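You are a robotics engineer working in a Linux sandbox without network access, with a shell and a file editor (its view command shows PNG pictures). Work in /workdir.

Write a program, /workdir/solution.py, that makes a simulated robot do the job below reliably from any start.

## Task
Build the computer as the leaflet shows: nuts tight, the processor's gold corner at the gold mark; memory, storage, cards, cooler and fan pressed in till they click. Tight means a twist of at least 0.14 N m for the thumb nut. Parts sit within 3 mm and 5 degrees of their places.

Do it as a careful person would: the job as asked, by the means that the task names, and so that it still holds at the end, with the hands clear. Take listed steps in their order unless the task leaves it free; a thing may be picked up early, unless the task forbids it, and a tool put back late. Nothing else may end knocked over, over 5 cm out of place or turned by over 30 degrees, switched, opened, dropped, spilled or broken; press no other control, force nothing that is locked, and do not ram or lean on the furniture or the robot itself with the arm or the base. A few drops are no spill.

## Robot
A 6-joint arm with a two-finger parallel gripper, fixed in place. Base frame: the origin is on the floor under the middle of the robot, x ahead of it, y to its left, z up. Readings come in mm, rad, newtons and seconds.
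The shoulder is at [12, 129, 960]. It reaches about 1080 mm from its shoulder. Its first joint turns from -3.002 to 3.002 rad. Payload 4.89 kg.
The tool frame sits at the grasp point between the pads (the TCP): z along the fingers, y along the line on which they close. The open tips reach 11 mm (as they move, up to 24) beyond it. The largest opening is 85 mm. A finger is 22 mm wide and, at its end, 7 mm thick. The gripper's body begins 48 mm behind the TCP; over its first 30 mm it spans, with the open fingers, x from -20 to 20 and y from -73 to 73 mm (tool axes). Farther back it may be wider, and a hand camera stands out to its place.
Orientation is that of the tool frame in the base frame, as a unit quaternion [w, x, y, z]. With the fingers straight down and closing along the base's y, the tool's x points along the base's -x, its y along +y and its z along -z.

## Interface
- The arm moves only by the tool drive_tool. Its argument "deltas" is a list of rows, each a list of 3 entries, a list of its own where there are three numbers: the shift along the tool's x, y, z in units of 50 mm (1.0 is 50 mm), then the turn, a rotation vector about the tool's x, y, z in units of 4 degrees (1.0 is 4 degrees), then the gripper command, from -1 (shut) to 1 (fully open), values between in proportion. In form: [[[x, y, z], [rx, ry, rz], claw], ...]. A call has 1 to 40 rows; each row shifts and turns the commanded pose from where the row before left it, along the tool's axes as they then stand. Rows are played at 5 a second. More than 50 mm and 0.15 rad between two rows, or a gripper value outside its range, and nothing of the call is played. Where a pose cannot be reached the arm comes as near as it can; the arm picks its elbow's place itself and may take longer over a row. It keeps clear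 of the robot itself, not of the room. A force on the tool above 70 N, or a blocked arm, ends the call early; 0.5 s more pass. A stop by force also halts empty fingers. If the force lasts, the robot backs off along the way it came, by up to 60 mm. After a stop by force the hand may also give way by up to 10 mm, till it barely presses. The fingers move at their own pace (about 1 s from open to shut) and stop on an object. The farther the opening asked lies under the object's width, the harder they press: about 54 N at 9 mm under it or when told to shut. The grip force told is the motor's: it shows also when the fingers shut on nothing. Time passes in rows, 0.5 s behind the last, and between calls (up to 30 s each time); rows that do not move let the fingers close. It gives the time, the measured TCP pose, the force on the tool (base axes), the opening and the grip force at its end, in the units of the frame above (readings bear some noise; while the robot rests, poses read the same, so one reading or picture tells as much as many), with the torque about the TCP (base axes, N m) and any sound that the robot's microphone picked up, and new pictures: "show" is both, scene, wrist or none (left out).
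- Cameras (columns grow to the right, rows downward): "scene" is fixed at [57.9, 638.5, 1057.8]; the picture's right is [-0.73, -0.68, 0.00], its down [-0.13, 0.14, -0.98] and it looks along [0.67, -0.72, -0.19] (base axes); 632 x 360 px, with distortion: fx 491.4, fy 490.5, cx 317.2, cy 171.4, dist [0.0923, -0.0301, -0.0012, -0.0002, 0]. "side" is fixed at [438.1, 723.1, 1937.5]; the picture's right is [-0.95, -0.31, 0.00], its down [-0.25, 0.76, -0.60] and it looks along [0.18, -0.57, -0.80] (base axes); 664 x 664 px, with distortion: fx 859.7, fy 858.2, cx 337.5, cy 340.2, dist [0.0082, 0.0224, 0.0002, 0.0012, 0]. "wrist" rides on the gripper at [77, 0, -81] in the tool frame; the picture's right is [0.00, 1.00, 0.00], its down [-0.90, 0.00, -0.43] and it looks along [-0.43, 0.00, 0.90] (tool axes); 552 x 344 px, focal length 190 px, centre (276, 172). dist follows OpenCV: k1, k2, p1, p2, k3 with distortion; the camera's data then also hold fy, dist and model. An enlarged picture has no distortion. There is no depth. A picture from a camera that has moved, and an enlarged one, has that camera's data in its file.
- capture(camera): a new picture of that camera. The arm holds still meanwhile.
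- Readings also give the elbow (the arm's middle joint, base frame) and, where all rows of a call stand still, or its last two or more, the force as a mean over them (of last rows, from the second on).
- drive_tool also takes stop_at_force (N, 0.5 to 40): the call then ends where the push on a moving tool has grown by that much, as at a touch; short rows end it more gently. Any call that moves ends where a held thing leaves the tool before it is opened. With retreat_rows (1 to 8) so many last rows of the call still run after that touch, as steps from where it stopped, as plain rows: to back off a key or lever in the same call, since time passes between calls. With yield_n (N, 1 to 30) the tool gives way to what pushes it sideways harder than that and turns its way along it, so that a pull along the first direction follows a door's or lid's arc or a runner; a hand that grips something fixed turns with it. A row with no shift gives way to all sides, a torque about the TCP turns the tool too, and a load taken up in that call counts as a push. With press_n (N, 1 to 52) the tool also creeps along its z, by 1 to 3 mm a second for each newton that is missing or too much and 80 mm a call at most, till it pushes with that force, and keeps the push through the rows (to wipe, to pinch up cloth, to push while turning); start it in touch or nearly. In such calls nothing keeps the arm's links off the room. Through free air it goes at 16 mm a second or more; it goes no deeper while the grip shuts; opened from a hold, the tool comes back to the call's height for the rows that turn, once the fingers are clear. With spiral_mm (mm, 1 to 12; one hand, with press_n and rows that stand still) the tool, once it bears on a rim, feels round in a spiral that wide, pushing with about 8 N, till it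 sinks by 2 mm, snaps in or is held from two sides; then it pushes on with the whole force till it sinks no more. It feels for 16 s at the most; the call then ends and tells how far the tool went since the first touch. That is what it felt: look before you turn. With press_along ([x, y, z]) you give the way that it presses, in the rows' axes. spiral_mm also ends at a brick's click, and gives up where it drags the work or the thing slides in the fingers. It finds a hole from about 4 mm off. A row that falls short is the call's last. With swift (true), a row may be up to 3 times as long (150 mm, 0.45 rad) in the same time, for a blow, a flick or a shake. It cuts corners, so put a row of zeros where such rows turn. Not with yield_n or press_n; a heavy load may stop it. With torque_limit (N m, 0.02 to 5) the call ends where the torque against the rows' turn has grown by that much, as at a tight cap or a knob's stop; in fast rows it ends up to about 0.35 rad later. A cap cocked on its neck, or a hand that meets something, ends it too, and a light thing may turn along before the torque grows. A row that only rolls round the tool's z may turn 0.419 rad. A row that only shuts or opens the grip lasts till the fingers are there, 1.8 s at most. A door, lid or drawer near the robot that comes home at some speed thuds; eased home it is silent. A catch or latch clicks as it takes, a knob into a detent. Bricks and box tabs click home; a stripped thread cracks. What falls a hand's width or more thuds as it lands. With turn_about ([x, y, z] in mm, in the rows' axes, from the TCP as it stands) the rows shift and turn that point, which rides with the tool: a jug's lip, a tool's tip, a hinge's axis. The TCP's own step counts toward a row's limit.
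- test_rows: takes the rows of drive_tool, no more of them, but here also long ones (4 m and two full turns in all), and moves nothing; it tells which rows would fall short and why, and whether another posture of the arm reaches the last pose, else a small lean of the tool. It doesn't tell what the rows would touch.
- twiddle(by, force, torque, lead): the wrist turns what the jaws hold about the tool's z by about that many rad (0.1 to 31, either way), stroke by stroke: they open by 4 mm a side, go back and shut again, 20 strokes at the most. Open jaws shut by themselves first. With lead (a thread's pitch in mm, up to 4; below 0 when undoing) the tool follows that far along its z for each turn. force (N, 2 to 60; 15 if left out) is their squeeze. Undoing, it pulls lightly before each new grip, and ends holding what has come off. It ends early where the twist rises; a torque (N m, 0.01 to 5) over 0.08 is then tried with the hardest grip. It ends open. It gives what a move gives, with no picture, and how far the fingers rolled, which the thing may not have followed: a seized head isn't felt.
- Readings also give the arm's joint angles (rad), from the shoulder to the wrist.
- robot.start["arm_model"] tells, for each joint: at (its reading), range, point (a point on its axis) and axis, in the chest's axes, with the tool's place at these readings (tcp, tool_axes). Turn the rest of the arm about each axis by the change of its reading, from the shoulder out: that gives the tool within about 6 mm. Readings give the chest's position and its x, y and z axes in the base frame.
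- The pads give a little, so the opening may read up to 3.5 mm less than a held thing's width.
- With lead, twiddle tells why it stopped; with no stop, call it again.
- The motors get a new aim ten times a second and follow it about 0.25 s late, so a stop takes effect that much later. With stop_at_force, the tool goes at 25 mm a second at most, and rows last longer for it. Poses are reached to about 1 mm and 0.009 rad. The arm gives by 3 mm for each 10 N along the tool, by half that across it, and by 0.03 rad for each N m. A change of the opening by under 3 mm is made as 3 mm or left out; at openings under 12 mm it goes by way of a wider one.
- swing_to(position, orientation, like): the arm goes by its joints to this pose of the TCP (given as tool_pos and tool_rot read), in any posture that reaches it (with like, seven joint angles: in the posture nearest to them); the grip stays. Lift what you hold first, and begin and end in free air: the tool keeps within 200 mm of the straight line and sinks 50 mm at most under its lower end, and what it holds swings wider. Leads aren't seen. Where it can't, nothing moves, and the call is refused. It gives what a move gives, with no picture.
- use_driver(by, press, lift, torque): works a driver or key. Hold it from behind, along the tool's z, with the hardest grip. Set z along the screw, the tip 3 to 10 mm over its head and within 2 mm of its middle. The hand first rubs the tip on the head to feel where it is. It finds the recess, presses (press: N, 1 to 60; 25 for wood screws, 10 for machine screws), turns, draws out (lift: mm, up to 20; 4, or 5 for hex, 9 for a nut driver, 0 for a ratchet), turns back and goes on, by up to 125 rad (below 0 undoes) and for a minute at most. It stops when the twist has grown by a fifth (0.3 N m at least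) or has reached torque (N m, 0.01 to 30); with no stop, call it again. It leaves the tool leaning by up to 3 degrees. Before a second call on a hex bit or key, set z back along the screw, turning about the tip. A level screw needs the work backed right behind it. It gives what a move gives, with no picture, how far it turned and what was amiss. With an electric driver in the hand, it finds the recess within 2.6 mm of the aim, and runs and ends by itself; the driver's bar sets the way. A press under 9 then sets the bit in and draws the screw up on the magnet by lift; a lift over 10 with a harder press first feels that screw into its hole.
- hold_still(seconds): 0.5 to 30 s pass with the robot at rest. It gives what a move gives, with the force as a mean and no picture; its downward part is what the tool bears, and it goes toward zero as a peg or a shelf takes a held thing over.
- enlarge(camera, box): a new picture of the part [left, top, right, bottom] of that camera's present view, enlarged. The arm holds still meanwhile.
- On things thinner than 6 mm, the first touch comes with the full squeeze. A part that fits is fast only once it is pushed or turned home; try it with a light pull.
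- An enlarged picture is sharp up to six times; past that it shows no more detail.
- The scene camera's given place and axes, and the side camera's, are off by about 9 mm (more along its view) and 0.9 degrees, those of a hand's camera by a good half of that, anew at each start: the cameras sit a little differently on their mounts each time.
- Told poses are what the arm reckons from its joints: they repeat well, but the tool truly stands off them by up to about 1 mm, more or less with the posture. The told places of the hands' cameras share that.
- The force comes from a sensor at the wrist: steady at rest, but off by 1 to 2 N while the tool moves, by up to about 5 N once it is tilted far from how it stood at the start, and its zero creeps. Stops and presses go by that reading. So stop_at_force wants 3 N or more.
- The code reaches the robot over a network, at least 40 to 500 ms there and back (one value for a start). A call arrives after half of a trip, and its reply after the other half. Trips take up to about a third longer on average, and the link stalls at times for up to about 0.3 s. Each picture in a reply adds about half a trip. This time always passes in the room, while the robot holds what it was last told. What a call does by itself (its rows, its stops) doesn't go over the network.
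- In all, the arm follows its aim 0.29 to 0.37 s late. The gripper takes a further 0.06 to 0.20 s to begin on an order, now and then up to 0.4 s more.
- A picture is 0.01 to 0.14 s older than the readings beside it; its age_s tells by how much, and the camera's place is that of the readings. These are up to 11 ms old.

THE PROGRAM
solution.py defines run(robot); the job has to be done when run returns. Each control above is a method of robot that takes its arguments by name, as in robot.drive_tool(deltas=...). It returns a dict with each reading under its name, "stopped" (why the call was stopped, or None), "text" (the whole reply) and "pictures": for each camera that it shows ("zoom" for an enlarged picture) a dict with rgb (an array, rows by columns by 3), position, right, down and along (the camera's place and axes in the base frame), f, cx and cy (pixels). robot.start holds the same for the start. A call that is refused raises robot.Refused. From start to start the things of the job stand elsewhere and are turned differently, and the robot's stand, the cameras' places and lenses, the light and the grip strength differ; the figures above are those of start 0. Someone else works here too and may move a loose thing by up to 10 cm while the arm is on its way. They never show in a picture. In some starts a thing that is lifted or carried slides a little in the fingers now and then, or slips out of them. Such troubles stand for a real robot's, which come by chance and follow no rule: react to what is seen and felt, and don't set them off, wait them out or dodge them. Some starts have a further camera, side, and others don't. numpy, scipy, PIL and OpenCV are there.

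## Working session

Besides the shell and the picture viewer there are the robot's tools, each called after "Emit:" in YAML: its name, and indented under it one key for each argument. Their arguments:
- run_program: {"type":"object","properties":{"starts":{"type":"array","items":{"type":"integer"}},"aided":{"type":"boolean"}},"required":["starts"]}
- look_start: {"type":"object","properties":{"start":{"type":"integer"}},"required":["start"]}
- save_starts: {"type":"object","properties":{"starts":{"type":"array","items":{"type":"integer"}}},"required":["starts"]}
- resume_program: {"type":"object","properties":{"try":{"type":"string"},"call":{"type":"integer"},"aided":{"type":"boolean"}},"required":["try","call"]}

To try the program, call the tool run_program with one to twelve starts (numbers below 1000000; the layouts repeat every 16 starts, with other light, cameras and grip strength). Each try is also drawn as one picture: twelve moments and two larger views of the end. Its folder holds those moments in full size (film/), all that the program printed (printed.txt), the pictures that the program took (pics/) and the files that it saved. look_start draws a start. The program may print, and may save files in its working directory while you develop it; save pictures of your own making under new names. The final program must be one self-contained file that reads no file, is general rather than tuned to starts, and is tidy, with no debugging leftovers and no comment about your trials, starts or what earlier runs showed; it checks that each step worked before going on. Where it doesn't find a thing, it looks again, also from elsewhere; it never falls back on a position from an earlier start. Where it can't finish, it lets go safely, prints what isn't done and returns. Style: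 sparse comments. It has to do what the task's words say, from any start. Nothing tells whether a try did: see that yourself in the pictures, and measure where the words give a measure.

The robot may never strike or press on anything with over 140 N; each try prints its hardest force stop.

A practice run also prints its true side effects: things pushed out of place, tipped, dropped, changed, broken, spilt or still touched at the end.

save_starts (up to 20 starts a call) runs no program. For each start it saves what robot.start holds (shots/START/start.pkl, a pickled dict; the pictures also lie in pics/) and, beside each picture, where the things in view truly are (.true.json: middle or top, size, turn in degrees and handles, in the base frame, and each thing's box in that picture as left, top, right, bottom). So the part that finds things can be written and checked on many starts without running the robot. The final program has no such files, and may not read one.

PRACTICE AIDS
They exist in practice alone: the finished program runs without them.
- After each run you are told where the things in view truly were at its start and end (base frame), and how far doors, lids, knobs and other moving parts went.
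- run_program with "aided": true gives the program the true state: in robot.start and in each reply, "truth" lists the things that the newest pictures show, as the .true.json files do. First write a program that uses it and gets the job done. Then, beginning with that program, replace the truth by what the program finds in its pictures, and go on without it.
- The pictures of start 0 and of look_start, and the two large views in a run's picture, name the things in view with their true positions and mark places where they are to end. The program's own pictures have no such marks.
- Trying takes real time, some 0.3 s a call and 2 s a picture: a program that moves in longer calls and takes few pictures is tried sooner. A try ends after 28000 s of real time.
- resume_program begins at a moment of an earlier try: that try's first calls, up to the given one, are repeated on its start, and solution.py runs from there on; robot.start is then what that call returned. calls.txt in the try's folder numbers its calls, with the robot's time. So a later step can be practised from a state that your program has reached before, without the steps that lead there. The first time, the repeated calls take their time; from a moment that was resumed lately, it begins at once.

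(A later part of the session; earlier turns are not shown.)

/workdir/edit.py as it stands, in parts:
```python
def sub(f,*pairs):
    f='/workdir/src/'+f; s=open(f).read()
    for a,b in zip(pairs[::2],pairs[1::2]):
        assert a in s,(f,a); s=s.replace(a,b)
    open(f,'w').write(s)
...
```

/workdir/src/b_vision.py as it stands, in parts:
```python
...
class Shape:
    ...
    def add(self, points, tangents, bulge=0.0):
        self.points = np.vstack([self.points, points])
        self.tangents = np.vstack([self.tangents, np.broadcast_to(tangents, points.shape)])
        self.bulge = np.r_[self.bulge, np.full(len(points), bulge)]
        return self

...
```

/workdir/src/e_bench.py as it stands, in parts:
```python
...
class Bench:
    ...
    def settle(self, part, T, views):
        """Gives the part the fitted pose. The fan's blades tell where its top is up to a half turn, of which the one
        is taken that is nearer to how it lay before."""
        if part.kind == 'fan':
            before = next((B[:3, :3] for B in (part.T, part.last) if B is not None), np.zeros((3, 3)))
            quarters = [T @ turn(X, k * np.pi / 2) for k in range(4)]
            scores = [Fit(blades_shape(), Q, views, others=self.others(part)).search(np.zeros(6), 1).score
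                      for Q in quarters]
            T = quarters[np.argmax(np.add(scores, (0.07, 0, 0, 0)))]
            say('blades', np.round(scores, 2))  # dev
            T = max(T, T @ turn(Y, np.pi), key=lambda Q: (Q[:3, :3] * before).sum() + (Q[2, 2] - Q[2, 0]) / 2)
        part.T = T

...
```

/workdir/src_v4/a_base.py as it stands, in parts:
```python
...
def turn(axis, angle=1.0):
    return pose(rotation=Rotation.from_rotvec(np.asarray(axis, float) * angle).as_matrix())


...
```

```bash
cd /workdir; cat src/h_job.py src/z_dev.py
```

```text
# ---------------------------------------------------------------- the job

PRESSES = (20, 35, 52, 52)
TRIES = 6
OFFSETS = (0, 0, 1.5, -1.5, 0, 3, -3)
NUT_TORQUE, NUT_RUN, NUT_TRAVEL, TURNING_HEIGHT = 0.22, 39.0, 65.0, 5.5


class Thread:
    """A nut on its stud. Its axis is learnt from where the shut jaws find it."""

    def __init__(self, point, grip, first, last):
        self.point, self.grip, self.first, self.last = point + TURNING_HEIGHT * Z, grip, first, last
        self.weight, self.misses, self.twists, self.turned = 0.3 * np.eye(2), [1.0] * 3, [0.0] * 6, 0.0

    def yaw(self, tool):
        return self.first + 0.25 - (self.first + 0.25 - yaw_of(tool @ inv(self.grip.T))) % (2 * np.pi)

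    def tool(self, yaw):
        return flat(*self.point, yaw) @ self.grip.T

    def arc(self, tool, end):
        yaw, step = self.yaw(tool), 0.4 if self.grip.T[2, 2] < -0.999 else 0.13
        path = [self.tool(a) for a in np.linspace(yaw, end, 2 + int(abs(end - yaw) / step))]
        return path[1:] if gap(tool, path[0])[0] < 0.3 and step < 0.2 else between(tool, path[0]) + path[1:]

    def note(self, tool):
        across = unit(tool[:2, 1])
        miss = (apply(tool @ inv(self.grip.T), self.grip.point) - self.point)[:2] @ across
        self.weight = 0.7 * self.weight + 0.09 * np.eye(2) + np.outer(across, across)
        self.point[:2] += np.linalg.solve(self.weight, across * miss)
        self.misses.append(abs(miss))

    @property
    def tight(self):
        return np.mean(self.twists[-2:]) >= NUT_TORQUE or np.mean(self.twists[-6:]) >= 0.8 * NUT_TORQUE


class Builder(Handler):
    """Puts the parts in their seats. Due is the number of catches that should hold."""

    def __init__(self, robot):
        super().__init__(robot)
        self.seats, self.done, self.due = make_seats(), [], 0

    def goal(self, seat):
        return self.bench.parts[seat.base].T @ seat.T

    def height(self, goal):
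        """How far the held part is above its goal."""
        return (self.arm.at @ self.hold)[2, 3] - goal[2, 3]

    def sight(self, seat, part, goal, T):
        """Views of a part at T and of its seat at the goal, and the goal as they show it."""
        arm, base = self.arm, self.bench.parts[seat.base]
        others, frame = self.bench.others(base, part) + [(part.shape, T)], inv(base.T) @ shift(*goal[:3, 3])
        frame[:3, :3] = np.eye(3)
        points = np.r_[part.shape.corners(goal), part.shape.corners(T)]
        views = [arm.look_at(points, 22)]
        fit = Fit(base.shape, base.T, views[:1], (1, 1, 0.7, 0.002, 0.002, 0.004), others, frame)
        if base is not self.bench.tray:
            fit.search((1.5, 1.5, 0, 0, 0, 0), 0.75)
        fit.refine()
        say('base', base.name, (as_six(inv(base.T @ frame) @ fit.T @ frame) * (1, 1, 1, 1e3, 1e3, 1e3)).round(1), 'sup %.2f' % fit.support, fit.seen)  # dev
        if self.scene_known:
            far = arm.watch(points, 30)
            views += [far] * register(far, base.shape, fit.T, goal[:3, 3], 2, others)
        return views, fit.T @ seat.T @ inv(self.goal(seat)) @ goal

    def line_up(self, seat, goal, doubt):
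        """Brings the held part just above its guides, and returns the goal as seen from there."""
        arm, part = self.arm, self.held
        aside, rise, seen = shift(*seat.aside * self.goal(seat)[:3, 0]), seat.depth + 16, goal
        self.travel(lifted(aside @ self.bringing(goal, rise)))
        for _ in range(3):
            before = aside @ self.bringing(seen, rise)
            views, seen = self.sight(seat, part, goal, arm.at @ self.hold)
            self.refit_held(views, doubt)
            distance, angle = gap(before, aside @ self.bringing(seen, rise))
            if distance < 2.5 and angle < 0.025:
                break
            arm.move(lifted(aside @ self.bringing(seen, rise)))
        if seat.aside:
            self.advance(aside @ self.bringing(seen, seat.depth + 6))
        if self.advance(self.bringing(seen, seat.depth + 5)):
            arm.move(arm.aim)
        return seen

    def sink(self, goal, force, idle):
        """Presses the held part down with that force till it clicks or goes no deeper."""
        arm = self.arm
        for _ in range(6):
            before = self.height(goal)
            arm.press(force, idle)
            resting = before - self.height(goal) < 1.5 and arm.force[2] - idle[2] > 0.6 * force
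            if resting or self.height(goal) < -3 or arm.caught > self.due:
                break

    def drive_in(self, seat, goal, idle):
        """Presses harder and harder: a part that clicks till it does, if the grip is over its middle; others till they
        are inside."""
        central = seat.clicks and np.hypot(*self.grasp.point[:2]) < 20
        for force in PRESSES if seat.clicks else PRESSES[:seat.tab]:
            inside = self.height(goal) < seat.inside
            on_mouth = seat.tab and self.height(goal) < seat.depth + 3
            if self.arm.caught > self.due or not (central if inside else on_mouth):
                break
            self.sink(goal, force, idle)

    def insert(self, seat, goal):
        """Lowers the held part into its guides, feeling for them if it meets their rim, and presses it home."""
        arm = self.arm
        for attempt, offset in enumerate(OFFSETS if seat.tab else (0,) * 4):
            seen = self.line_up(seat, goal, attempt > 0)
            idle = arm.force.copy()
            arm.line(self.bringing(seen @ shift(offset), -4), step=4, rest=1, stop_at_force=5)
            say('TOUCH', seat.name, 'height %.1f' % self.height(seen))  # dev
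            if self.height(seen) > seat.inside and (attempt or not seat.tab):
                arm.push(idle[2] + 11, 8, spiral_mm=3)
            self.drive_in(seat, seen, idle)
            arm.ease(idle)
            say('RESULT', seat.name, 'caught', arm.caught - self.due, 'height %.1f' % self.height(seen))  # dev
            if arm.caught > self.due or self.height(seen) < seat.inside:
                return seen
            arm.move(raised(arm.aim, seat.depth + 7 - self.height(seen)), step=8)
        raise Failed('it would not go in')

    def press_on(self, part):
        """Presses on the top of a part in its seat with the shut fingertips; True if it clicks."""
        arm, caught = self.arm, self.arm.caught
        place = Place(part, raised(part.T, 2), self.bench.obstacles(part), 30, FINGER_PRESSES[part.kind])
        stance = min(map(place.stance, place.choices), key=lambda stance: stance.cost + stance.grip.cost)
        say('PRESS_ON', part.name, stance.grip.label, stance.cost)  # dev
        if stance.cost < np.inf:
            arm.opening = 0
            self.travel(raised(stance.tool(), 28))
            idle = arm.force.copy()
            self.advance(raised(stance.tool(), -6))
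            for force in PRESSES:
                if arm.caught <= caught:
                    arm.press(force, idle)
            arm.ease(idle)
            arm.move(raised(stance.tool(), 28))
        return arm.caught > caught

    def reach_for(self, stance):
        """Brings the open jaws round a part that is in its seat."""
        self.come_near(stance)
        if not self.advance(stance.tool()):
            raise Failed('something is in the way')

    def secure(self):
        """Presses the clicked parts home again, the latest first, as long as one has been heard to come loose."""
        for seat in reversed(self.done):
            if seat.clicks and self.arm.caught < self.due:
                self.press_on(self.bench.parts[seat.name])
        if self.arm.caught < self.due:
            raise Failed('a catch has come loose')

    def seating(self, part):
        return [grip for grip in usable(part) if grip.seats]

    def stroke(self, part, goal):
        """The grip that can turn the nut farthest about its stud, and the yaws where that turn begins and ends."""
        obstacles, best = self.bench.obstacles(part), (0.5, None, 0, 0)
        for grip in self.seating(part):
            first, last_roll = None, 0
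            for yaw in bearing(goal[:3, 3]) + np.arange(3.2, -3.3, -0.2):
                tool = raised(flat(*goal[:3, 3], yaw), TURNING_HEIGHT) @ grip.T
                if strain(tool, grip.width, grip.opening, 20, obstacles) > 4:
                    first = None
                    continue
                roll = posture(tool)[0][5]
                first, last_roll = yaw if first is None or abs(roll - last_roll) > 1 else first, roll
                if first - yaw > best[0]:
                    best = first - yaw, grip, first, yaw
            if best[0] > 2.5:
                break
        say('STROKE', round(best[0], 1), best[1] and best[1].label)  # dev
        if best[1] is None:
            raise Failed('there is no room to turn it')
        return best[1:]

    def run_down(self, thread, idle):
        """One long stroke with a light grip; True if the nut begins to resist."""
        arm = self.arm
        guard = {} if thread.grip.T[2, 2] < -0.999 else {'stop_at_force': 8}
        for _ in range(6):
            yaw = thread.yaw(arm.aim)
            end = max(thread.last, yaw - (1.6 if max(thread.misses[-3:]) > 0.5 else 7))
            whole = arm.play(thread.arc(arm.aim, end), torque_limit=0.25, **guard)
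            thread.note(arm.at)
            thread.turned += yaw - thread.yaw(arm.at)
            twist = arm.moment(thread.point, idle)[2]
            say('twist %.2f turned %.1f miss %.1f' % (twist, thread.turned, thread.misses[-1]))  # dev
            if (whole and end == thread.last) or (not whole and twist > 0.09):
                break
        return twist > 0.09 or thread.turned > NUT_RUN

    def snug_up(self, thread, idle):
        """Short turns with the hardest grip; False if the nut turns out to be still free."""
        arm = self.arm
        for k, yaw in enumerate(np.arange(thread.first - 0.12, max(thread.last, thread.first - 2), -0.12)):
            arm.play([thread.tool(yaw)])
            thread.turned += 0.12
            thread.twists.append(arm.moment(thread.point, idle)[2])
            say('snug %.2f' % thread.twists[-1])  # dev
            if thread.tight or (k > 0 and max(thread.twists[-2:]) < 0.08):
                break
        return max(thread.twists[-2:]) >= 0.08

    def tighten(self, part, thread):
        """Screws the nut down, stroke by stroke, till it is tight."""
        arm, grip, snug, doubts = self.arm, thread.grip, False, 2
        if np.linalg.norm(apply(arm.at, grip.pads[:3, 3]) - thread.point) > 25:
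            self.reach_for(Stance(grip, flat(*thread.point, thread.first)))
        for stroke in range(100):
            arm.opening = grip.opening
            arm.glide([arm.aim] + thread.arc(arm.aim, thread.first))
            idle = arm.force, arm.torque
            arm.grip(0 if snug else grip.width - 3)
            if arm.width < grip.width - 2.5:
                part.fixed = False
                part.forget()
                raise Failed('it is not on its stud')
            thread.note(arm.at)
            thread.point[2] -= 1.0 * (stroke == 0)
            snug = self.snug_up(thread, idle) if snug else self.run_down(thread, idle)
            thread.point[2] += 1.0 * (stroke == 0)
            if thread.tight and thread.turned < 0.75 * NUT_RUN and doubts:
                thread.point[2] += 1.5
                thread.twists, snug, doubts = [0.0] * 6, False, doubts - 1
            if thread.tight or thread.turned > NUT_TRAVEL:
                break
        say('NUT turned %.1f' % thread.turned, np.round(thread.twists[-4:], 2), (thread.point - part.T[:3, 3]).round(1))  # dev
        arm.grip(grip.opening)
        if not thread.tight:
            raise Failed('it would not get tight')

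    def inspect(self, seat, part):
        """Looks at the part in its seat. If it is seen to lie otherwise, it counts as loose again."""
        goal = part.T
        views, seen = self.sight(seat, part, goal, goal)
        level = inv(pose(rotation=seen[:3, :3]))
        fit = Fit(part.shape, seen, views, (1, 1, 3, 0.03, 0.03, 0.02), self.bench.others(part), level)
        fit.search((1, 1, 5, 0, 0, 0), 1).refine()
        distance, angle = gap(seen, fit.T)
        say('INSPECT', part.name, (as_six(inv(seen @ level) @ fit.T @ level) * (1, 1, 1, 1e3, 1e3, 1e3)).round(1), 'sup %.2f q %.2f' % (fit.support, fit.quality()), [len(h) for h in fit.hits])  # dev
        if fit.support > 0.5 and distance < 2.2 and angle < 0.06:
            if part is self.bench.board:
                part.T = flat(*fit.T[:3, 3], yaw_of(fit.T))
        elif not seat.clicks and part.kind != 'nut' and self.examine(part, goal):
            off = min(np.max(np.divide(gap(goal @ S, part.T), (3, 0.08 if part.fold else 0.3))) for S in part.alike)
            say('EXAMINED', part.name, round(off, 2))  # dev
            if off > 1:
                part.fixed = False
                raise Failed('it is not in its seat')
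            part.T = goal

    def choose(self, part, goal):
        """Makes the nearest of the like loose parts the one for this seat."""
        like = [other for other in self.bench.loose() if other.kind == part.kind and other.T is not None]
        if not part.fold and part in like:
            nearest = min(like, key=lambda other: gap(other.T, goal)[0])
            part.T, part.last, nearest.T, nearest.last = nearest.T, nearest.last, part.T, part.last

    def install(self, seat):
        part, goal = self.bench.parts[seat.name], self.goal(seat)
        stroke = self.stroke(part, goal) if part.kind == 'nut' else None
        if not part.fixed:
            self.choose(part, goal)
            like = self.fetch(part, goal, seat.depth + 16, stroke[:1] if stroke else self.seating(part))
            like = self.goal(seat) @ inv(goal) @ (flat(*goal[:3, 3], stroke[1]) if stroke else like)
            seen = self.insert(seat, like)
            self.let_go(min(5, self.grasp.gape))
            found, part.T, part.fixed = part.T, like, True
            if stroke:
                part.T = pose(np.r_[found[:2, 3], seen[2, 3]])
        if stroke:
            thread = Thread(part.T[:3, 3], *stroke)
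            self.tighten(part, thread)
            part.T = self.goal(seat)
        self.retreat()
        if seat.clicks and self.arm.caught <= self.due and not self.press_on(part):
            part.T = part.last = part.T @ turn(Y, np.pi * (part.kind == 'fan'))
            part.fixed = False
            raise Failed('it would not click')
        self.due = max(self.due, self.arm.caught)
        self.inspect(seat, part)
        if part is self.bench.board or not self.scene_known:
            self.place_scene_camera()
        if stroke and np.linalg.norm((thread.point - part.T[:3, 3])[:2]) > 2:
            self.look_around(self.bench.board.middle)

    def regroup(self, seat):
        """Gets the hand empty and free after a mishap, and looks at how things stand."""
        arm, part = self.arm, self.bench.parts[seat.name]
        if seat.clicks and arm.caught > self.due:
            if self.held is not None:
                self.let_go(5)
            part.T, part.fixed = self.goal(seat), True
        if self.held is not None:
            self.put_away()
        else:
            if arm.width > max(1, arm.opening + 1):
                arm.grip(arm.width + 5)
            arm.move(lifted(arm.aim @ shift(z=-30), 20))
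        if part.T is not None:
            self.look_around(self.goal(seat)[:3, 3])

    def complete(self, seat):
        """Does one step of the leaflet, and sets about it anew after a mishap."""
        for attempt in range(TRIES):
            try:
                if attempt:
                    self.regroup(seat)
                if seat not in self.done:
                    self.install(seat)
                    self.done.append(seat)
                self.secure()
                checkpoint(self, 'done ' + seat.name)  # dev
                return
            except Failed as error:
                say('MISHAP', seat.name, repr(error))  # dev
                reason = error
                if isinstance(error, Lost):
                    self.note_loss()
                checkpoint(self, 'mishap ' + seat.name)  # dev
        raise Failed(f'{seat.name}: {reason}')

    def withdraw(self):
        """Puts down what is held and takes the hand clear of the work."""
        try:
            if self.held is not None:
                self.put_away()
        except Failed:
            if self.held is not None:
                self.arm.least_width = 0
                self.arm.line(raised(self.arm.aim, -150), step=5, stop_at_force=4)
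                self.let_go(6)
        self.arm.line(lifted(self.arm.aim @ shift(z=-30), 120))


def run(robot):
    builder = Builder(robot)
    try:
        builder.survey()
        for seat in builder.seats:
            builder.complete(seat)
    except Failed as error:
        print('Stopped:', error)
    left = [seat.name for seat in builder.seats if seat not in builder.done]
    print('Not done: ' + ', '.join(left) if left else 'All parts are in place.')
    try:
        builder.withdraw()
    except Failed as error:
        print('The hand could not be withdrawn:', error)


import pickle, time, base64, zlib
_TRUTH=[]; _L=open('log.txt','w'); _N=[0]; _T0=time.time(); _CALLS=[0]; LENSES={}
np.set_printoptions(precision=2,suppress=True,linewidth=200)
def say(*a):
    print(*a,file=_L); _L.flush()
def world(b):
    a=b.arm
    return dict(calls=_CALLS[0],arm={k:getattr(a,k) for k in('aim','at','opening','settled','least_width','caught')},cams={c.name:dict(c.__dict__) for c in (a.wrist,a.scene)},
           parts={n:(p.T,p.fixed,p.last,p.racked) for n,p in b.bench.parts.items()},leaflet=b.bench.scenery[0][1] if b.bench.scenery else None,
           held=b.held and b.held.name,hold=b.hold,grasp=b.grasp and b.grasp.__dict__,scene_known=b.scene_known,due=b.due,done=[s.name for s in b.done])
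def log(kind,*a):
    if kind=='play':
        arm,part,opt=a; e=arm.at[:3,3]-part[-1][:3,3]; r=part[-1][:3,:3]@as_six(inv(part[-1])@arm.at)[3:]
        extra=[l for l in arm.text.split('\n') if l.split(':')[0] not in('time','tool_pos','tool_rot','ft_force','mean force','wrist_torque','width','grip_force','joint angles','elbow','chest position','chest axes','stops so far',"joints allow a turn about the tool's z of")]
        opt={k:round(v,2) for k,v in opt.items() if k!='press_along'}
        say('  #%d %s n%d at %s e %s %s F %s M %s w %.1f g %.0f %s %s'%(_CALLS[0],arm.text.split('\n')[0][6:],len(part)-1,arm.at[:3,3].round(1),e.round(1),(r*1000).round().astype(int),arm.force.round(1),arm.torque,arm.width,arm.grip_force,opt or '',' | '.join(extra).replace("the force on the tool changed by as much as was asked; the commanded pose now lies on the row's line, as far along as the tool got",'touch')))
    elif kind=='look':
        arm,v=a[:2]; v.n=_CALLS[0]
        if _TRUTH: pickle.dump(_TRUTH[0],open('t%03d.pkl'%v.n,'wb'))
        ok,buf=cv2.imencode('.png',v.rgb)
        pickle.dump(dict(png=buf,f=v.f,centre=v.centre,told=v.told,tool=v.tool,width=arm.width,mount=v.mount.copy(),white=v.white.copy(),far=len(a)>2),open('v%03d.pkl'%v.n,'wb'))
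        say('  view',v.n,'f %.0f'%v.f,'far'*(len(a)>2))
    elif kind in('held','fallen'):
        b=a[0]; d=world(b); d['views']=[(v.n,v.mount.copy()) for v in a[-1]]; d['part']=b.held.name if kind=='held' else a[1].name
        pickle.dump(d,open('%s%03d.pkl'%(kind[0],_CALLS[0]),'wb'))
    elif kind=='truth':
        b=a[0]; part=b.held
        if not _TRUTH: return
        c=part.shape.corners(np.eye(4)); mid=(c.min(0)+c.max(0))/2; est=apply(part.T,mid)
        things=[t for t in _TRUTH[0] if 'centre' in t and t['name']=={'nut':'thumb nut'}.get(part.kind,part.kind)]
        if things:
            t=min(things,key=lambda t:np.linalg.norm(t['centre']-est)); R=b.arm.at[:3,:3]
            say('TRUE',part.name,'vs nominal',((t['centre']-apply(b.arm.at@inv(b.grasp.T),mid))@R).round(1),'vs hold',((t['centre']-est)@R).round(1),'tilt',t['tilt'])
    else: say(kind,*a)
class Counting:
    def __init__(self,robot): self._r=robot
    def __getattr__(self,k):
        v=getattr(self._r,k)
        if k in('start','Refused'): return v
        def call(**kw):
            _CALLS[0]+=1
            r=v(**kw)
            if r.get('truth'): _TRUTH[:]=[r['truth']]
            return r
        return call
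def checkpoint(b,name):
    pickle.dump(world(b),open('cp%03d.pkl'%_CALLS[0],'wb')); say('== checkpoint',_CALLS[0],name,'cpu %.0f'%time.process_time())
def unpack(blob):
    d=pickle.loads(zlib.decompress(base64.b64decode(blob)))
    for n,c in d['cams'].items():
        T=c['told']; LENSES[n]=dict(rgb=np.zeros((int(c['size'][1]),int(c['size'][0]),3)),f=c['f'],cx=c['centre'][0],cy=c['centre'][1],dist=c['distortion'],position=T[:3,3],right=T[:3,0],down=T[:3,1],along=T[:3,2])
    return d
def restore(b,d):
    _CALLS[0]=d['calls']
    for k,v in d['arm'].items(): setattr(b.arm,k,v)
    for c in (b.arm.wrist,b.arm.scene): c.__dict__.update(d['cams'][c.name])
    for n,v in d['parts'].items(): p=b.bench.parts[n]; p.T,p.fixed,p.last,p.racked=v
    if d['leaflet'] is not None: b.bench.scenery=[(leaflet_shape(),d['leaflet'])]
    b.scene_known,b.due,b.done=d['scene_known'],d['due'],[s for s in b.seats if s.name in d['done']]
    if d['held']:
        b.held,b.hold=b.bench.parts[d['held']],d['hold']; b.grasp=min(GRIPS[b.held.kind],key=lambda g:np.abs(g.T-d['grasp']['T']).sum())
```

```bash
cd /workdir; cat ctx.py; for s in 66 68 72; do echo == $s; awk '/^START fan/,/^START network/' runs/024_start$s/log.txt | grep -E 'PLAN|blades|confirm fan|MISHAP|FAILED|found fan' | cut -c1-150 | head -24; done
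```

```text
import sys,re,glob
# ctx.py RUN START regex before after [max] [width]
a=sys.argv; L=open(glob.glob('runs/%s_start%s'%(a[1],a[2]))[0]+'/log.txt').read().split('\n')
L=[l for l in L if not(l.startswith('    cand') or l.startswith('  view') or 'checkpoint' in l or l.startswith('route'))]
n=0; W=int(a[7]) if len(a)>7 else 190
for i,l in enumerate(L):
    if re.search(a[3],l):
        for x in L[max(0,i-int(a[4])):i+int(a[5])+1]:
            x=re.sub(' +',' ',x).replace('np.float64','').replace('array','').replace('[ ','[').replace('stop_at_force','saf').replace("'press_n': ",'P').replace("'spiral_mm': ",'S').replace('the tool went since the first touch','went')
            x=re.sub(r'(\.\d\d)\d+',r'\1',x); x=re.sub(r' M \[[^]]*\]','',x); print(x[:W])
        print('--'); n+=1
        if n>=(int(a[6]) if len(a)>6 else 1): break
== 66
PLAN fan (([2, 0, 22], [0.0, 0.0, -1.0], 'y'), 0) 2.1 True
confirm fan [ 0.16 -0.48 -0.71 -0.   -0.   -0.  ] sup 0.86 q 0.70 337
blades [0.26 0.3  0.53 0.28]
confirm fan [-0.09  0.61  1.13 -0.   -0.   -0.01] sup 0.97 q 0.54 321
blades [0.43 0.44 0.43 0.43]
PLAN fan (([2, 0, 22], [0.0, 0.0, -1.0], 'y'), 0) 2.1 True
confirm fan [ 0.1  -0.8  -1.2  -0.   -0.    0.01] sup 0.85 q 0.69 337
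blades [0.27 0.32 0.54 0.29]
confirm fan [-0.39  0.72  0.92 -0.   -0.   -0.01] sup 0.97 q 0.54 322
blades [0.46 0.47 0.46 0.46]
PLAN fan (([2, 0, 22], [0.0, 0.0, -1.0], 'y'), 0) 2.1 True
confirm fan [ 0.35 -0.73 -0.8  -0.   -0.    0.01] sup 0.86 q 0.69 337
blades [0.26 0.31 0.54 0.33]
confirm fan [-0.12  0.71  0.64 -0.   -0.   -0.01] sup 0.98 q 0.54 321
blades [0.49 0.5  0.48 0.48]
PLAN fan (([2, 0, 22], [0.0, 0.0, -1.0], 'y'), 0) 2.1 True
confirm fan [ 0.12 -0.42 -0.52 -0.   -0.    0.01] sup 0.84 q 0.68 337
blades [0.26 0.32 0.53 0.33]
confirm fan [-0.16  0.47  0.66 -0.   -0.   -0.01] sup 0.98 q 0.54 322
blades [0.49 0.5  0.48 0.47]
PLAN fan (([2, 0, 22], [0.0, 0.0, -1.0], 'y'), 0) 2.1 True
confirm fan [ 0.23 -0.75 -0.88 -0.   -0.    0.01] sup 0.84 q 0.68 337
blades [0.26 0.31 0.54 0.29]
confirm fan [-0.04  0.96  1.07 -0.   -0.   -0.01] sup 0.97 q 0.54 322
== 68
PLAN fan (([2, 0, 22], [-0.8, 0.0, -0.6], 'y'), 0) 6.8 True
confirm fan [-0.7  -0.76  1.65 -0.   -0.    0.  ] sup 0.71 q 0.60 337
blades [0.3  0.25 0.57 0.41]
confirm fan [ 0.21  0.67 -0.33 -0.   -0.    0.  ] sup 0.77 q 0.69 332
blades [0.74 0.14 0.29 0.44]
PLAN fan (([2, 0, 22], [-0.7, 0.0, -0.7], 'y'), 0) 7.1 True
confirm fan [-0.13 -1.53 -0.2  -0.   -0.    0.01] sup 0.76 q 0.65 337
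blades [0.31 0.32 0.52 0.4 ]
confirm fan [ 0.29  1.65 -0.08 -0.   -0.   -0.01] sup 0.79 q 0.71 338
blades [0.74 0.16 0.29 0.44]
PLAN fan (([2, 0, 22], [-0.7, 0.0, -0.7], 'y'), 0) 7.1 True
confirm fan [-0.4  -1.57 -0.3  -0.   -0.   -0.  ] sup 0.73 q 0.62 337
blades [0.3  0.3  0.55 0.41]
confirm fan [ 0.69  1.68  0.22 -0.   -0.    0.  ] sup 0.77 q 0.67 340
blades [0.74 0.15 0.3  0.45]
PLAN fan (([2, 0, 22], [-0.7, 0.0, -0.7], 'y'), 0) 7.2 True
confirm fan [-0.93 -1.6   0.16 -0.   -0.   -0.  ] sup 0.72 q 0.61 337
blades [0.31 0.29 0.54 0.4 ]
confirm fan [ 0.74  1.28 -0.14 -0.   -0.    0.  ] sup 0.79 q 0.71 336
blades [0.74 0.17 0.29 0.44]
PLAN fan (([2, 0, 22], [-0.7, 0.0, -0.7], 'y'), 0) 7.1 True
confirm fan [-0.72 -1.42  0.11 -0.   -0.    0.  ] sup 0.72 q 0.61 337
blades [0.31 0.29 0.53 0.39]
confirm fan [ 0.75  1.52 -0.11 -0.   -0.   -0.  ] sup 0.78 q 0.70 340
== 72
PLAN fan (([2, 0, 22], [-0.9, 0.0, -0.4], 'y'), -2) 9.9 True
confirm fan [ 1.23 -0.4  -0.3   0.    0.   -0.  ] sup 0.75 q 0.63 337
blades [0.28 0.25 0.65 0.32]
confirm fan [-1.41  0.45  0.43  0.   -0.    0.  ] sup 0.80 q 0.76 326
blades [0.7  0.13 0.28 0.43]
PLAN fan (([2, 0, 22], [-0.9, 0.0, -0.4], 'y'), -2) 9.9 True
confirm fan [ 1.55 -0.29 -0.08  0.    0.   -0.  ] sup 0.77 q 0.65 337
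blades [0.29 0.26 0.66 0.32]
confirm fan [-1.3   0.18  0.3   0.    0.    0.  ] sup 0.81 q 0.77 326
blades [0.7  0.13 0.27 0.43]
PLAN fan (([2, 0, 22], [-0.9, 0.0, -0.4], 'y'), -2) 9.9 True
confirm fan [ 1.12 -0.26 -0.42  0.    0.   -0.  ] sup 0.78 q 0.66 337
blades [0.28 0.25 0.65 0.32]
confirm fan [-1.38  0.62  0.16  0.    0.    0.  ] sup 0.81 q 0.77 326
blades [0.69 0.13 0.27 0.43]
PLAN fan (([2, 0, 22], [-0.9, 0.0, -0.4], 'y'), -2) 9.9 True
confirm fan [ 1.4  -0.53 -0.26  0.    0.   -0.  ] sup 0.76 q 0.65 337
blades [0.28 0.26 0.65 0.31]
confirm fan [-1.27  0.41  0.31  0.   -0.    0.  ] sup 0.81 q 0.77 326
blades [0.7  0.12 0.27 0.42]
PLAN fan (([2, 0, 22], [-0.9, 0.0, -0.4], 'y'), -2) 9.9 True
confirm fan [ 1.3  -0.17 -0.21  0.    0.   -0.  ] sup 0.77 q 0.65 337
blades [0.28 0.26 0.66 0.32]
confirm fan [-1.45 -0.07  0.3   0.    0.    0.  ] sup 0.81 q 0.77 326
```

```bash
cd /workdir; awk '/^START fan/,/^START network/' runs/024_start75/log.txt | grep -A25 Traceback | cut -c1-170 | head -50; for s in 66 68 69 70 72 75 76 79 82 86 93; do echo $s $(grep -E 'blades' runs/024_start$s/log.txt | head -5| cut -c7-); done
```

```text
Traceback (most recent call last):
  File "solution.py", line 2320, in attempt
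    b.complete(seat); return True
    ~~~~~~~~~~^^^^^^
  File "solution.py", line 2205, in complete
    self.regroup(seat)
    ~~~~~~~~~~~~^^^^^^
  File "solution.py", line 2198, in regroup
    self.look_around(self.goal(seat)[:3, 3])
    ~~~~~~~~~~~~~~~~^^^^^^^^^^^^^^^^^^^^^^^^
  File "solution.py", line 1662, in look_around
    self.review(self.circle(np.r_[point[:2], self.bench.desk], 170, 230, (0,)))
    ~~~~~~~~~~~^^^^^^^^^^^^^^^^^^^^^^^^^^^^^^^^^^^^^^^^^^^^^^^^^^^^^^^^^^^^^^^^
  File "solution.py", line 1649, in review
    self.follow(bench.board if bench.board.fixed else bench.tray, built, views)
    ~~~~~~~~~~~^^^^^^^^^^^^^^^^^^^^^^^^^^^^^^^^^^^^^^^^^^^^^^^^^^^^^^^^^^^^^^^^
  File "solution.py", line 1643, in follow
    rider.T = change @ rider.T
              ~~~~~~~^~~~~~~~~
ValueError: matmul: Input operand 1 does not have enough dimensions (has 0, gufunc core with signature (n?,k),(k,m?)->(n?,m?) requires 1)

  #333 894.5 n4 at [ 732.1   42.1 1118.5] e [ 0.5  0.3 -0.4] [ 1 -1  4] F [0.3 1.  0. ] M [-0.12  0.05 -0.01] w 85.3 g 0  
START network card
66 [0.57 0.4 0.36 0.41] [0.26 0.3 0.53 0.28] [0.43 0.44 0.43 0.43] [0.27 0.32 0.54 0.29] [0.46 0.47 0.46 0.46]
68 [0.69 0.14 0.27 0.41] [0.73 0.15 0.3 0.45] [0.3 0.25 0.57 0.41] [0.74 0.14 0.29 0.44] [0.31 0.32 0.52 0.4 ]
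69 [0.41 0.77 0.13 0.25] [0.77 0.13 0.29 0.39] [0.77 0.12 0.26 0.43]
70 [0.47 0.67 0.15 0.32] [0.74 0.15 0.34 0.34] [0.75 0.13 0.3 0.4 ] [0.52 0.29 0.27 0.4 ] [0.47 0.28 0.31 0.36]
72 [0.69 0.13 0.23 0.43] [0.28 0.25 0.65 0.32] [0.7 0.13 0.28 0.43] [0.29 0.26 0.66 0.32] [0.7 0.13 0.27 0.43]
75 [0.14 0.25 0.4 0.71] [0.71 0.14 0.27 0.4 ] [0.71 0.13 0.26 0.4 ] [0.3 0.28 0.68 0.32] [0.75 0.13 0.29 0.46]
76 [0.69 0.12 0.22 0.38] [0.73 0.1 0.24 0.46] [0.72 0.09 0.22 0.4 ]
79 [0.33 0.47 0.69 0.15] [0.7 0.16 0.32 0.44] [0.7 0.16 0.32 0.47] [0.69 0.16 0.33 0.46] [0.75 0.12 0.3 0.43]
82 [0.58 0.4 0.35 0.43] [0.3 0.34 0.55 0.32] [0.3 0.34 0.57 0.32] [0.3 0.35 0.57 0.31] [0.31 0.36 0.58 0.33]
86 [0.29 0.48 0.7 0.16] [0.76 0.15 0.33 0.36] [0.77 0.13 0.29 0.41] [0.73 0.14 0.3 0.46] [0.75 0.15 0.33 0.37]
93 [0.39 0.66 0.13 0.25] [0.73 0.13 0.32 0.37] [0.75 0.12 0.29 0.4 ]
```

```bash
cd /workdir; python3 - <<'E'
from edit import *
sub('src/e_bench.py','''            T = quarters[np.argmax(np.add(scores, (0.07, 0, 0, 0)))]
''','''            T = quarters[np.argmax(np.add(scores, (0.07, 0, 0.07, 0)))]
''','''            T = max(T, T @ turn(Y, np.pi), key=lambda Q: (Q[:3, :3] * before).sum() + (Q[2, 2] - Q[2, 0]) / 2)
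''','''            T = max(T, T @ turn(Y, np.pi), key=lambda Q: 4 * Q[:3, 2] @ before[:, 2] + Q[2, 2] - Q[2, 0])
            T = max((T @ S for S in part.alike), key=lambda Q: Q[:3, 0] @ before[:, 0])
''')
E
python3 ctx.py 024 66 'START drive' 0 40 1 175
```

```text
START drive
PLAN drive (([-15, 0, 58], [0.6, 0.0, -0.8], 'y'), 12) 13.0 True
 #308 642.4 n16 at [906. -473.2 884.4] e [-1. -0.6 -0.4] [1 -3 1] F [-0.9 -1.2 -2.4] w 20.8 g 0 
confirm drive [-0.45 -0.64 -0.33 -0. 0. -0. ] sup 0.92 q 0.69 400
 #310 646.5 n15 at [917.2 -513.8 833.8] e [-0.2 -0.6 -0.5] [2 -1 -5] F [-0.7 -0.9 -1.7] w 20.8 g 0 {'saf': 5} 
confirm drive [1.74 -0.45 0.01 0. 0. 0.03] sup 0.81 q 0.48 331
 #312 649.2 n8 at [923.2 -532.9 809.9] e [-0.2 -0.7 -1.3] [4 2 -1] F [-0.9 -0.8 -2.5] w 20.8 g 0 {'saf': 5} 
 #313 650.8 n2 at [920.5 -532.9 809.9] e [-2.9 -0.7 -1.3] [5 29 -15] F [3.6 -4.8 -2. ] w 10.9 g 52 
DRAW couple -1.40 [4.16 4.37 0.49] [-1.4 0.55 -0.53] rise -19.3 w 10.9/12.0
 #314 651.9 n2 at [920.6 -532.7 810. ] e [-4.8 -0.6 -1.2] [3 33 -15] F [5.5 -7.9 -2. ] w 10.4 g 51 
DRAW couple -1.52 [7.29 6.19 0.5 ] [-1.52 0.73 -0.53] rise -19.2 w 10.4/12.0
 #315 653.1 n2 at [920.8 -532.6 810.1] e [-6.6 -0.5 -1.1] [4 41 -19] F [-6.4 -2.4 -2.3] w 10.4 g 51 
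DRAW couple -0.90 [1.44 -5.55 0.2 ] [-0.9 0.32 -0.28] rise -19.1 w 10.4/12.0
 #316 654.2 n2 at [920.9 -532.6 810.1] e [-8.5 -0.6 -1.1] [4 44 -17] F [-13.8 -0.8 -1.2] w 10.4 g 52 
DRAW couple -0.56 [-0.38 -12.89 1.3 ] [-0.56 0.31 -0.1 ] rise -19.1 w 10.4/12.0
 #317 655.4 n2 at [920.9 -532.5 810.1] e [-10.5 -0.5 -1.1] [4 44 -17] F [-14.3 -2.2 -2.2] w 10.4 g 52 
DRAW couple -0.57 [1. -13.44 0.3 ] [-0.57 0.31 -0.13] rise -19.1 w 10.4/12.0
 #318 656.4 n2 at [920.9 -532.5 810.1] e [-12.5 -0.6 -1.1] [3 46 -18] F [-12.8 -2.5 -2. ] w 10.4 g 51 out of reach, approached as far as the arm can: row 1 (row 1: joint 3 at 
DRAW couple -0.72 [1.35 -11.95 0.5 ] [-0.72 0.34 -0.17] rise -19.1 w 10.4/12.0
 #319 657.6 n2 at [920.9 -532.4 810.1] e [-2. 0. -0.] [0 -1 -3] F [-13.3 -4.1 -2.1] w 9.9 g 52 
DRAW couple -0.71 [2.93 -12.49 0.4 ] [-0.71 0.38 -0.17] rise -19.1 w 9.9/12.0
 #320 659.9 n15 at [920.6 -532.1 810.3] e [-2.3 0.3 -18.9] [-4 15 -4] F [49.2 -25.8 -2.1] w 9.6 g 52 {'saf': 12} stopped in row 8: touch
DRAW couple -4.09 [26.47 49.34 0.4 ] [-4.09 1.8 -1.46] rise -18.9 w 9.6/12.0
 #321 662.4 n15 at [920.5 -530.8 810.8] e [-2.4 1.6 -18.4] [-11 22 -6] F [54.2 -27.7 -5.5] w 9.1 g 52 {'saf': 12} stopped in row 8: touch
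 #322 663.6 n2 at [920.6 -530.3 810.9] e [-2.3 2.1 -0.3] [-15 23 -5] F [41.2 -19.1 -5.2] w 9.1 g 52 {'saf': 30} 
 #323 665.4 n2 at [920. -530.1 811.4] e [-2.9 2.3 0.2] [-13 18 -4] F [11.4 -6.7 -2.7] w 21.6 g 0 
MISHAP drive Failed('it is stuck in the rack')
 #324 666.8 n3 at [916.6 -513.5 856. ] e [-2.2 0.6 1.4] [-3 4 3] F [-0.9 -1. -2.6] w 21.6 g 0 
 #325 667.9 n2 at [918.9 -514.3 854.8] e [0.1 -0.2 0.2] [2 0 -3] F [-0.7 -0.7 -2. ] w 21.6 g 0 
 #326 672.1 n17 at [849.6 -352.9 969.5] e [0.4 -0.1 0. ] [2 0 -1] F [-0.2 0.4 -0.8] w 85.1 g 0 
follow mainboard [0.36 -1.5 -0. -0. 0. 0.01] sup 0.80 0.80 656
follow rack [-0.31 0.21 -0. -0. -0. -0. ] sup 0.83 0.83 947
confirm power supply [0.4 -0.62 0.91 0. -0. -0. ] sup 0.91 q 0.89 275
confirm nut 2 [0.42 -0.27 -0.17 -0. 0. -0. ] sup 0.88 q 0.77 120
confirm nut 4 [0.18 -0.39 -0.43 -0. 0. 0. ] sup 0.87 q 0.76 136
confirm spacer 4 [0.25 -0.27 -0.2 -0. 0. -0. ] sup 0.92 q 0.86 109
PLAN drive (([-15, 0, 58], [0.6, 0.0, -0.8], 'y'), 12) 12.9 True
 #328 686.4 n17 at [905.9 -474. 884.8] e [-0.2 0.2 0.4] [-1 -5 -4] F [-0.6 -0.9 -1.8] w 22.4 g 0 
confirm drive [-1.6 3.18 -0.35 -0. 0. -0.03] sup 0.95 q 0.71 410
 #330 690.3 n14 at [917.4 -511.2 833.5] e [-0.2 -0.7 -0.5] [1 -2 1] F [-0.8 -1. -2.1] w 22.4 g 0 {'saf': 5} 
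confirm drive [1.93 -0.52 -0.05 -0. 0. 0.03] sup 0.80 q 0.53 332
--Traceback (most recent call last):
  File "<stdin>", line 2, in <module>
  File "/workdir/edit.py", line 2, in sub
    f='/workdir/src/'+f; s=open(f).read()
                           ~~~~^^^
FileNotFoundError: [Errno 2] No such file or directory: '/workdir/src/src/e_bench.py'
```

```bash
cd /workdir; python3 - <<'E'
from edit import *
sub('e_bench.py','''            T = quarters[np.argmax(np.add(scores, (0.07, 0, 0, 0)))]
''','''            T = quarters[np.argmax(np.add(scores, (0.07, 0, 0.07, 0)))]
''','''            T = max(T, T @ turn(Y, np.pi), key=lambda Q: (Q[:3, :3] * before).sum() + (Q[2, 2] - Q[2, 0]) / 2)
''','''            T = max(T, T @ turn(Y, np.pi), key=lambda Q: 4 * Q[:3, 2] @ before[:, 2] + Q[2, 2] - Q[2, 0])
            T = max((T @ S for S in part.alike), key=lambda Q: Q[:3, 0] @ before[:, 0])
''')
E
python3 ctx.py 024 86 'START drive' 0 24 1 150 | tail -19;  python3 ctx.py 024 86 'START network' 0 28 1 150
```

```text
 #350 907.0 n7 at [970.3 -434.1 818.3] e [0.2 -0.3 -0.8] [-4 -4 0] F [-1.3 0.4 0. ] w 21.6 g 0 {'saf': 5} 
 #351 909.0 n2 at [969. -434.3 818.8] e [-1.1 -0.5 -0.3] [-4 18 3] F [-0.2 -1.1 0.8] w 10.9 g 51 
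DRAW couple -0.83 [1.48 1.06 0.76] [-0.83 0.14 0.05] rise -18.3 w 10.9/11.3
 #352 910.5 n2 at [969.2 -434.3 818.8] e [-2.9 -0.5 -0.3] [-5 22 2] F [-7.3 0.1 2.2] w 10.9 g 51 
DRAW couple -0.42 [0.29 -6. 2.2 ] [-0.42 0.03 0.23] rise -18.3 w 10.9/11.3
 #353 911.9 n2 at [969.3 -434.3 818.8] e [-4.3 -0.5 -0.3] [-5 25 2] F [-9.7 -0.4 2.1] w 10.9 g 51 
DRAW couple -0.33 [0.78 -8.4 2.1 ] [-0.33 0.12 0.25] rise -18.3 w 10.9/11.3
 #354 913.4 n2 at [969.4 -434.3 818.8] e [-5.4 -0.5 -0.3] [-3 29 1] F [-14.1 1.6 2.9] w 10.9 g 51 
DRAW couple -0.10 [-1.23 -12.8 2.9 ] [-0.1 -0.07 0.35] rise -18.3 w 10.9/11.3
 #355 917.3 n14 at [968.4 -434.6 831. ] e [-6.4 -0.8 -6.1] [0 41 0] F [-14.2 0.9 -5.6] w 10.4 g 50 {'saf': 12} 
 #356 919.3 n5 at [971.1 -432.9 855.2] e [-0.1 -0.8 -1.9] [-3 -2 0] F [-0.4 0.3 -1.8] w 6.7 g 50 
 #357 925.9 n27 at [900.2 -262.5 859.6] e [0.6 -0.7 -1.9] [-5 -3 2] F [-0.1 1.2 0.1] w 6.7 g 50 
 #358 927.3 n2 at [899.6 -261.7 861.6] e [0. 0.1 0.1] [5 4 0] F [-1. 1.2 0.1] w 6.7 g 51 
base tray [0.2 -0.1 0.1 0.6 1.7 0.3] sup 0.89 492
register [0.4 -1.1 -0.7 2.9 -0.3 0.8] sup 0.83 500
held drive [0.9 -0.3 -2. 4.7 -11.3 10.5] [1.5 0.7 -2.9 6.8 -17.8 -1.1] sup 0.79 0.84 gain 0.36 [174, 425] SLID
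TRUE drive vs nominal [-0.4 -0.5 -2.2] vs hold [-1.3 -0.5 0.7] tilt 1
 #361 930.2 n2 at [901.3 -262. 859.8] e [-0.6 0.1 -0. ] [4 -4 0] F [-0.4 1.4 -0.2] w 6.7 g 50 
--
START network card
PLAN network card (([0, -2, 50], [0.5, 0.0, -0.9], 'y'), 6) 8.0 True
 #247 585.3 n10 at [961.9 -293.7 884.9] e [-0. 0.3 -0.9] [2 1 2] F [-0.5 0. -0.3] w 16.0 g 0 
confirm network card [-0.17 -1.22 0.85 0. -0. -0.01] sup 0.89 q 0.45 422
 #249 589.8 n14 at [968.1 -327.9 830.1] e [0.1 -0.2 -0.6] [3 4 -1] F [-0.2 -0.2 -0.3] w 16.0 g 0 {'saf': 5} 
confirm network card [-0.23 1.56 0.53 0. -0. -0. ] sup 0.92 q 0.65 338
 #251 592.9 n7 at [970.7 -341.1 804.5] e [0.3 -0. -0.9] [3 4 1] F [-0.4 0.2 -0.1] w 15.7 g 0 {'saf': 5} 
 #252 594.8 n2 at [970.9 -340.8 804.6] e [0.5 0.3 -0.8] [-2 19 9] F [8.1 -2.2 0. ] w 6.1 g 49 
DRAW couple -1.10 [2.41 8.52 0.14] [-1.1 0.07 0.14] rise -19.8 w 6.1/6.7
 #253 596.3 n2 at [970.9 -340.7 804.7] e [-1.5 0.4 -0.7] [-2 22 8] F [8.7 -2.9 -0.4] w 5.6 g 49 
DRAW couple -1.20 [3.05 9.12 -0.3 ] [-1.2 0.09 0.12] rise -19.7 w 5.6/6.7
 #254 597.6 n2 at [971.1 -340.7 804.7] e [-3.3 0.4 -0.7] [-2 28 7] F [-0.6 -2.6 0.3] w 5.6 g 48 
DRAW couple -0.80 [2.8 -0.19 0.4 ] [-0.8 0.07 0.2 ] rise -19.7 w 5.6/6.7
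 #255 599.1 n2 at [971.2 -340.7 804.7] e [-5.2 0.4 -0.7] [1 31 9] F [-5.6 -1.6 1.2] w 5.6 g 48 
DRAW couple -0.56 [1.83 -5.19 1.3 ] [-0.56 0.04 0.23] rise -19.7 w 5.6/6.7
 #256 600.5 n2 at [971.2 -340.7 804.7] e [-7.2 0.4 -0.7] [0 32 7] F [-8.7 -1.8 1.1] w 5.6 g 48 
DRAW couple -0.43 [2.04 -8.29 1.2 ] [-0.43 0.06 0.25] rise -19.7 w 5.6/6.7
 #257 601.8 n2 at [971.2 -340.6 804.7] e [-9.2 0.6 -0.7] [-1 32 7] F [-8.5 -2. 1.2] w 5.6 g 49 out of reach, approached as far as the arm can: row 1 (
DRAW couple -0.47 [2.24 -8.09 1.3 ] [-0.47 0.09 0.25] rise -19.7 w 5.6/6.7
 #258 603.2 n2 at [971.3 -340.3 804.3] e [-1.9 0.3 -0.4] [0 0 0] F [-10.6 -2.8 2. ] w 5.6 g 48 
DRAW couple -0.40 [3.05 -10.18 2.1 ] [-0.4 0.15 0.24] rise -20.1 w 5.6/6.7
 #259 605.9 n16 at [971.2 -340.2 804.4] e [-2. 0.4 -20. ] [0 4 3] F [15.7 -5.7 -0.7] w 5.6 g 48 {'saf': 12} stopped in row 9: touch
DRAW couple -1.33 [5.82 16.13 -0.6 ] [-1.33 0.2 0. ] rise -20.0 w 5.6/6.7
 #260 608.1 n15 at [971.3 -340.1 805. ] e [-1.9 0.5 -19.4] [-6 10 6] F [18.8 -6.8 -1.8] w 5.1 g 48 {'saf': 12} stopped in row 7: touch
 #261 609.6 n2 at [971.3 -339.9 805. ] e [-1.9 0.7 -0.4] [-7 8 3] F [15.6 -6.5 -2. ] w 5.1 g 48 {'saf': 30} 
 #262 611.6 n2 at [971.2 -339.6 805. ] e [-2. 1. -0.4] [-8 8 6] F [3.2 -1.7 -0.6] w 16.0 g 0 
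MISHAP network card Failed('it is stuck in the rack')
 #263 613.3 n3 at [965.1 -324.2 851.8] e [-2.4 0. 0.5] [-3 -3 -2] F [-0.2 -0.5 -0.7] w 16.0 g 0 
 #264 614.7 n2 at [967.5 -324. 851.6] e [-0. 0.2 0.3] [7 2 -2] F [-0.6 -0.4 -0.5] w 16.0 g 0 
--
```

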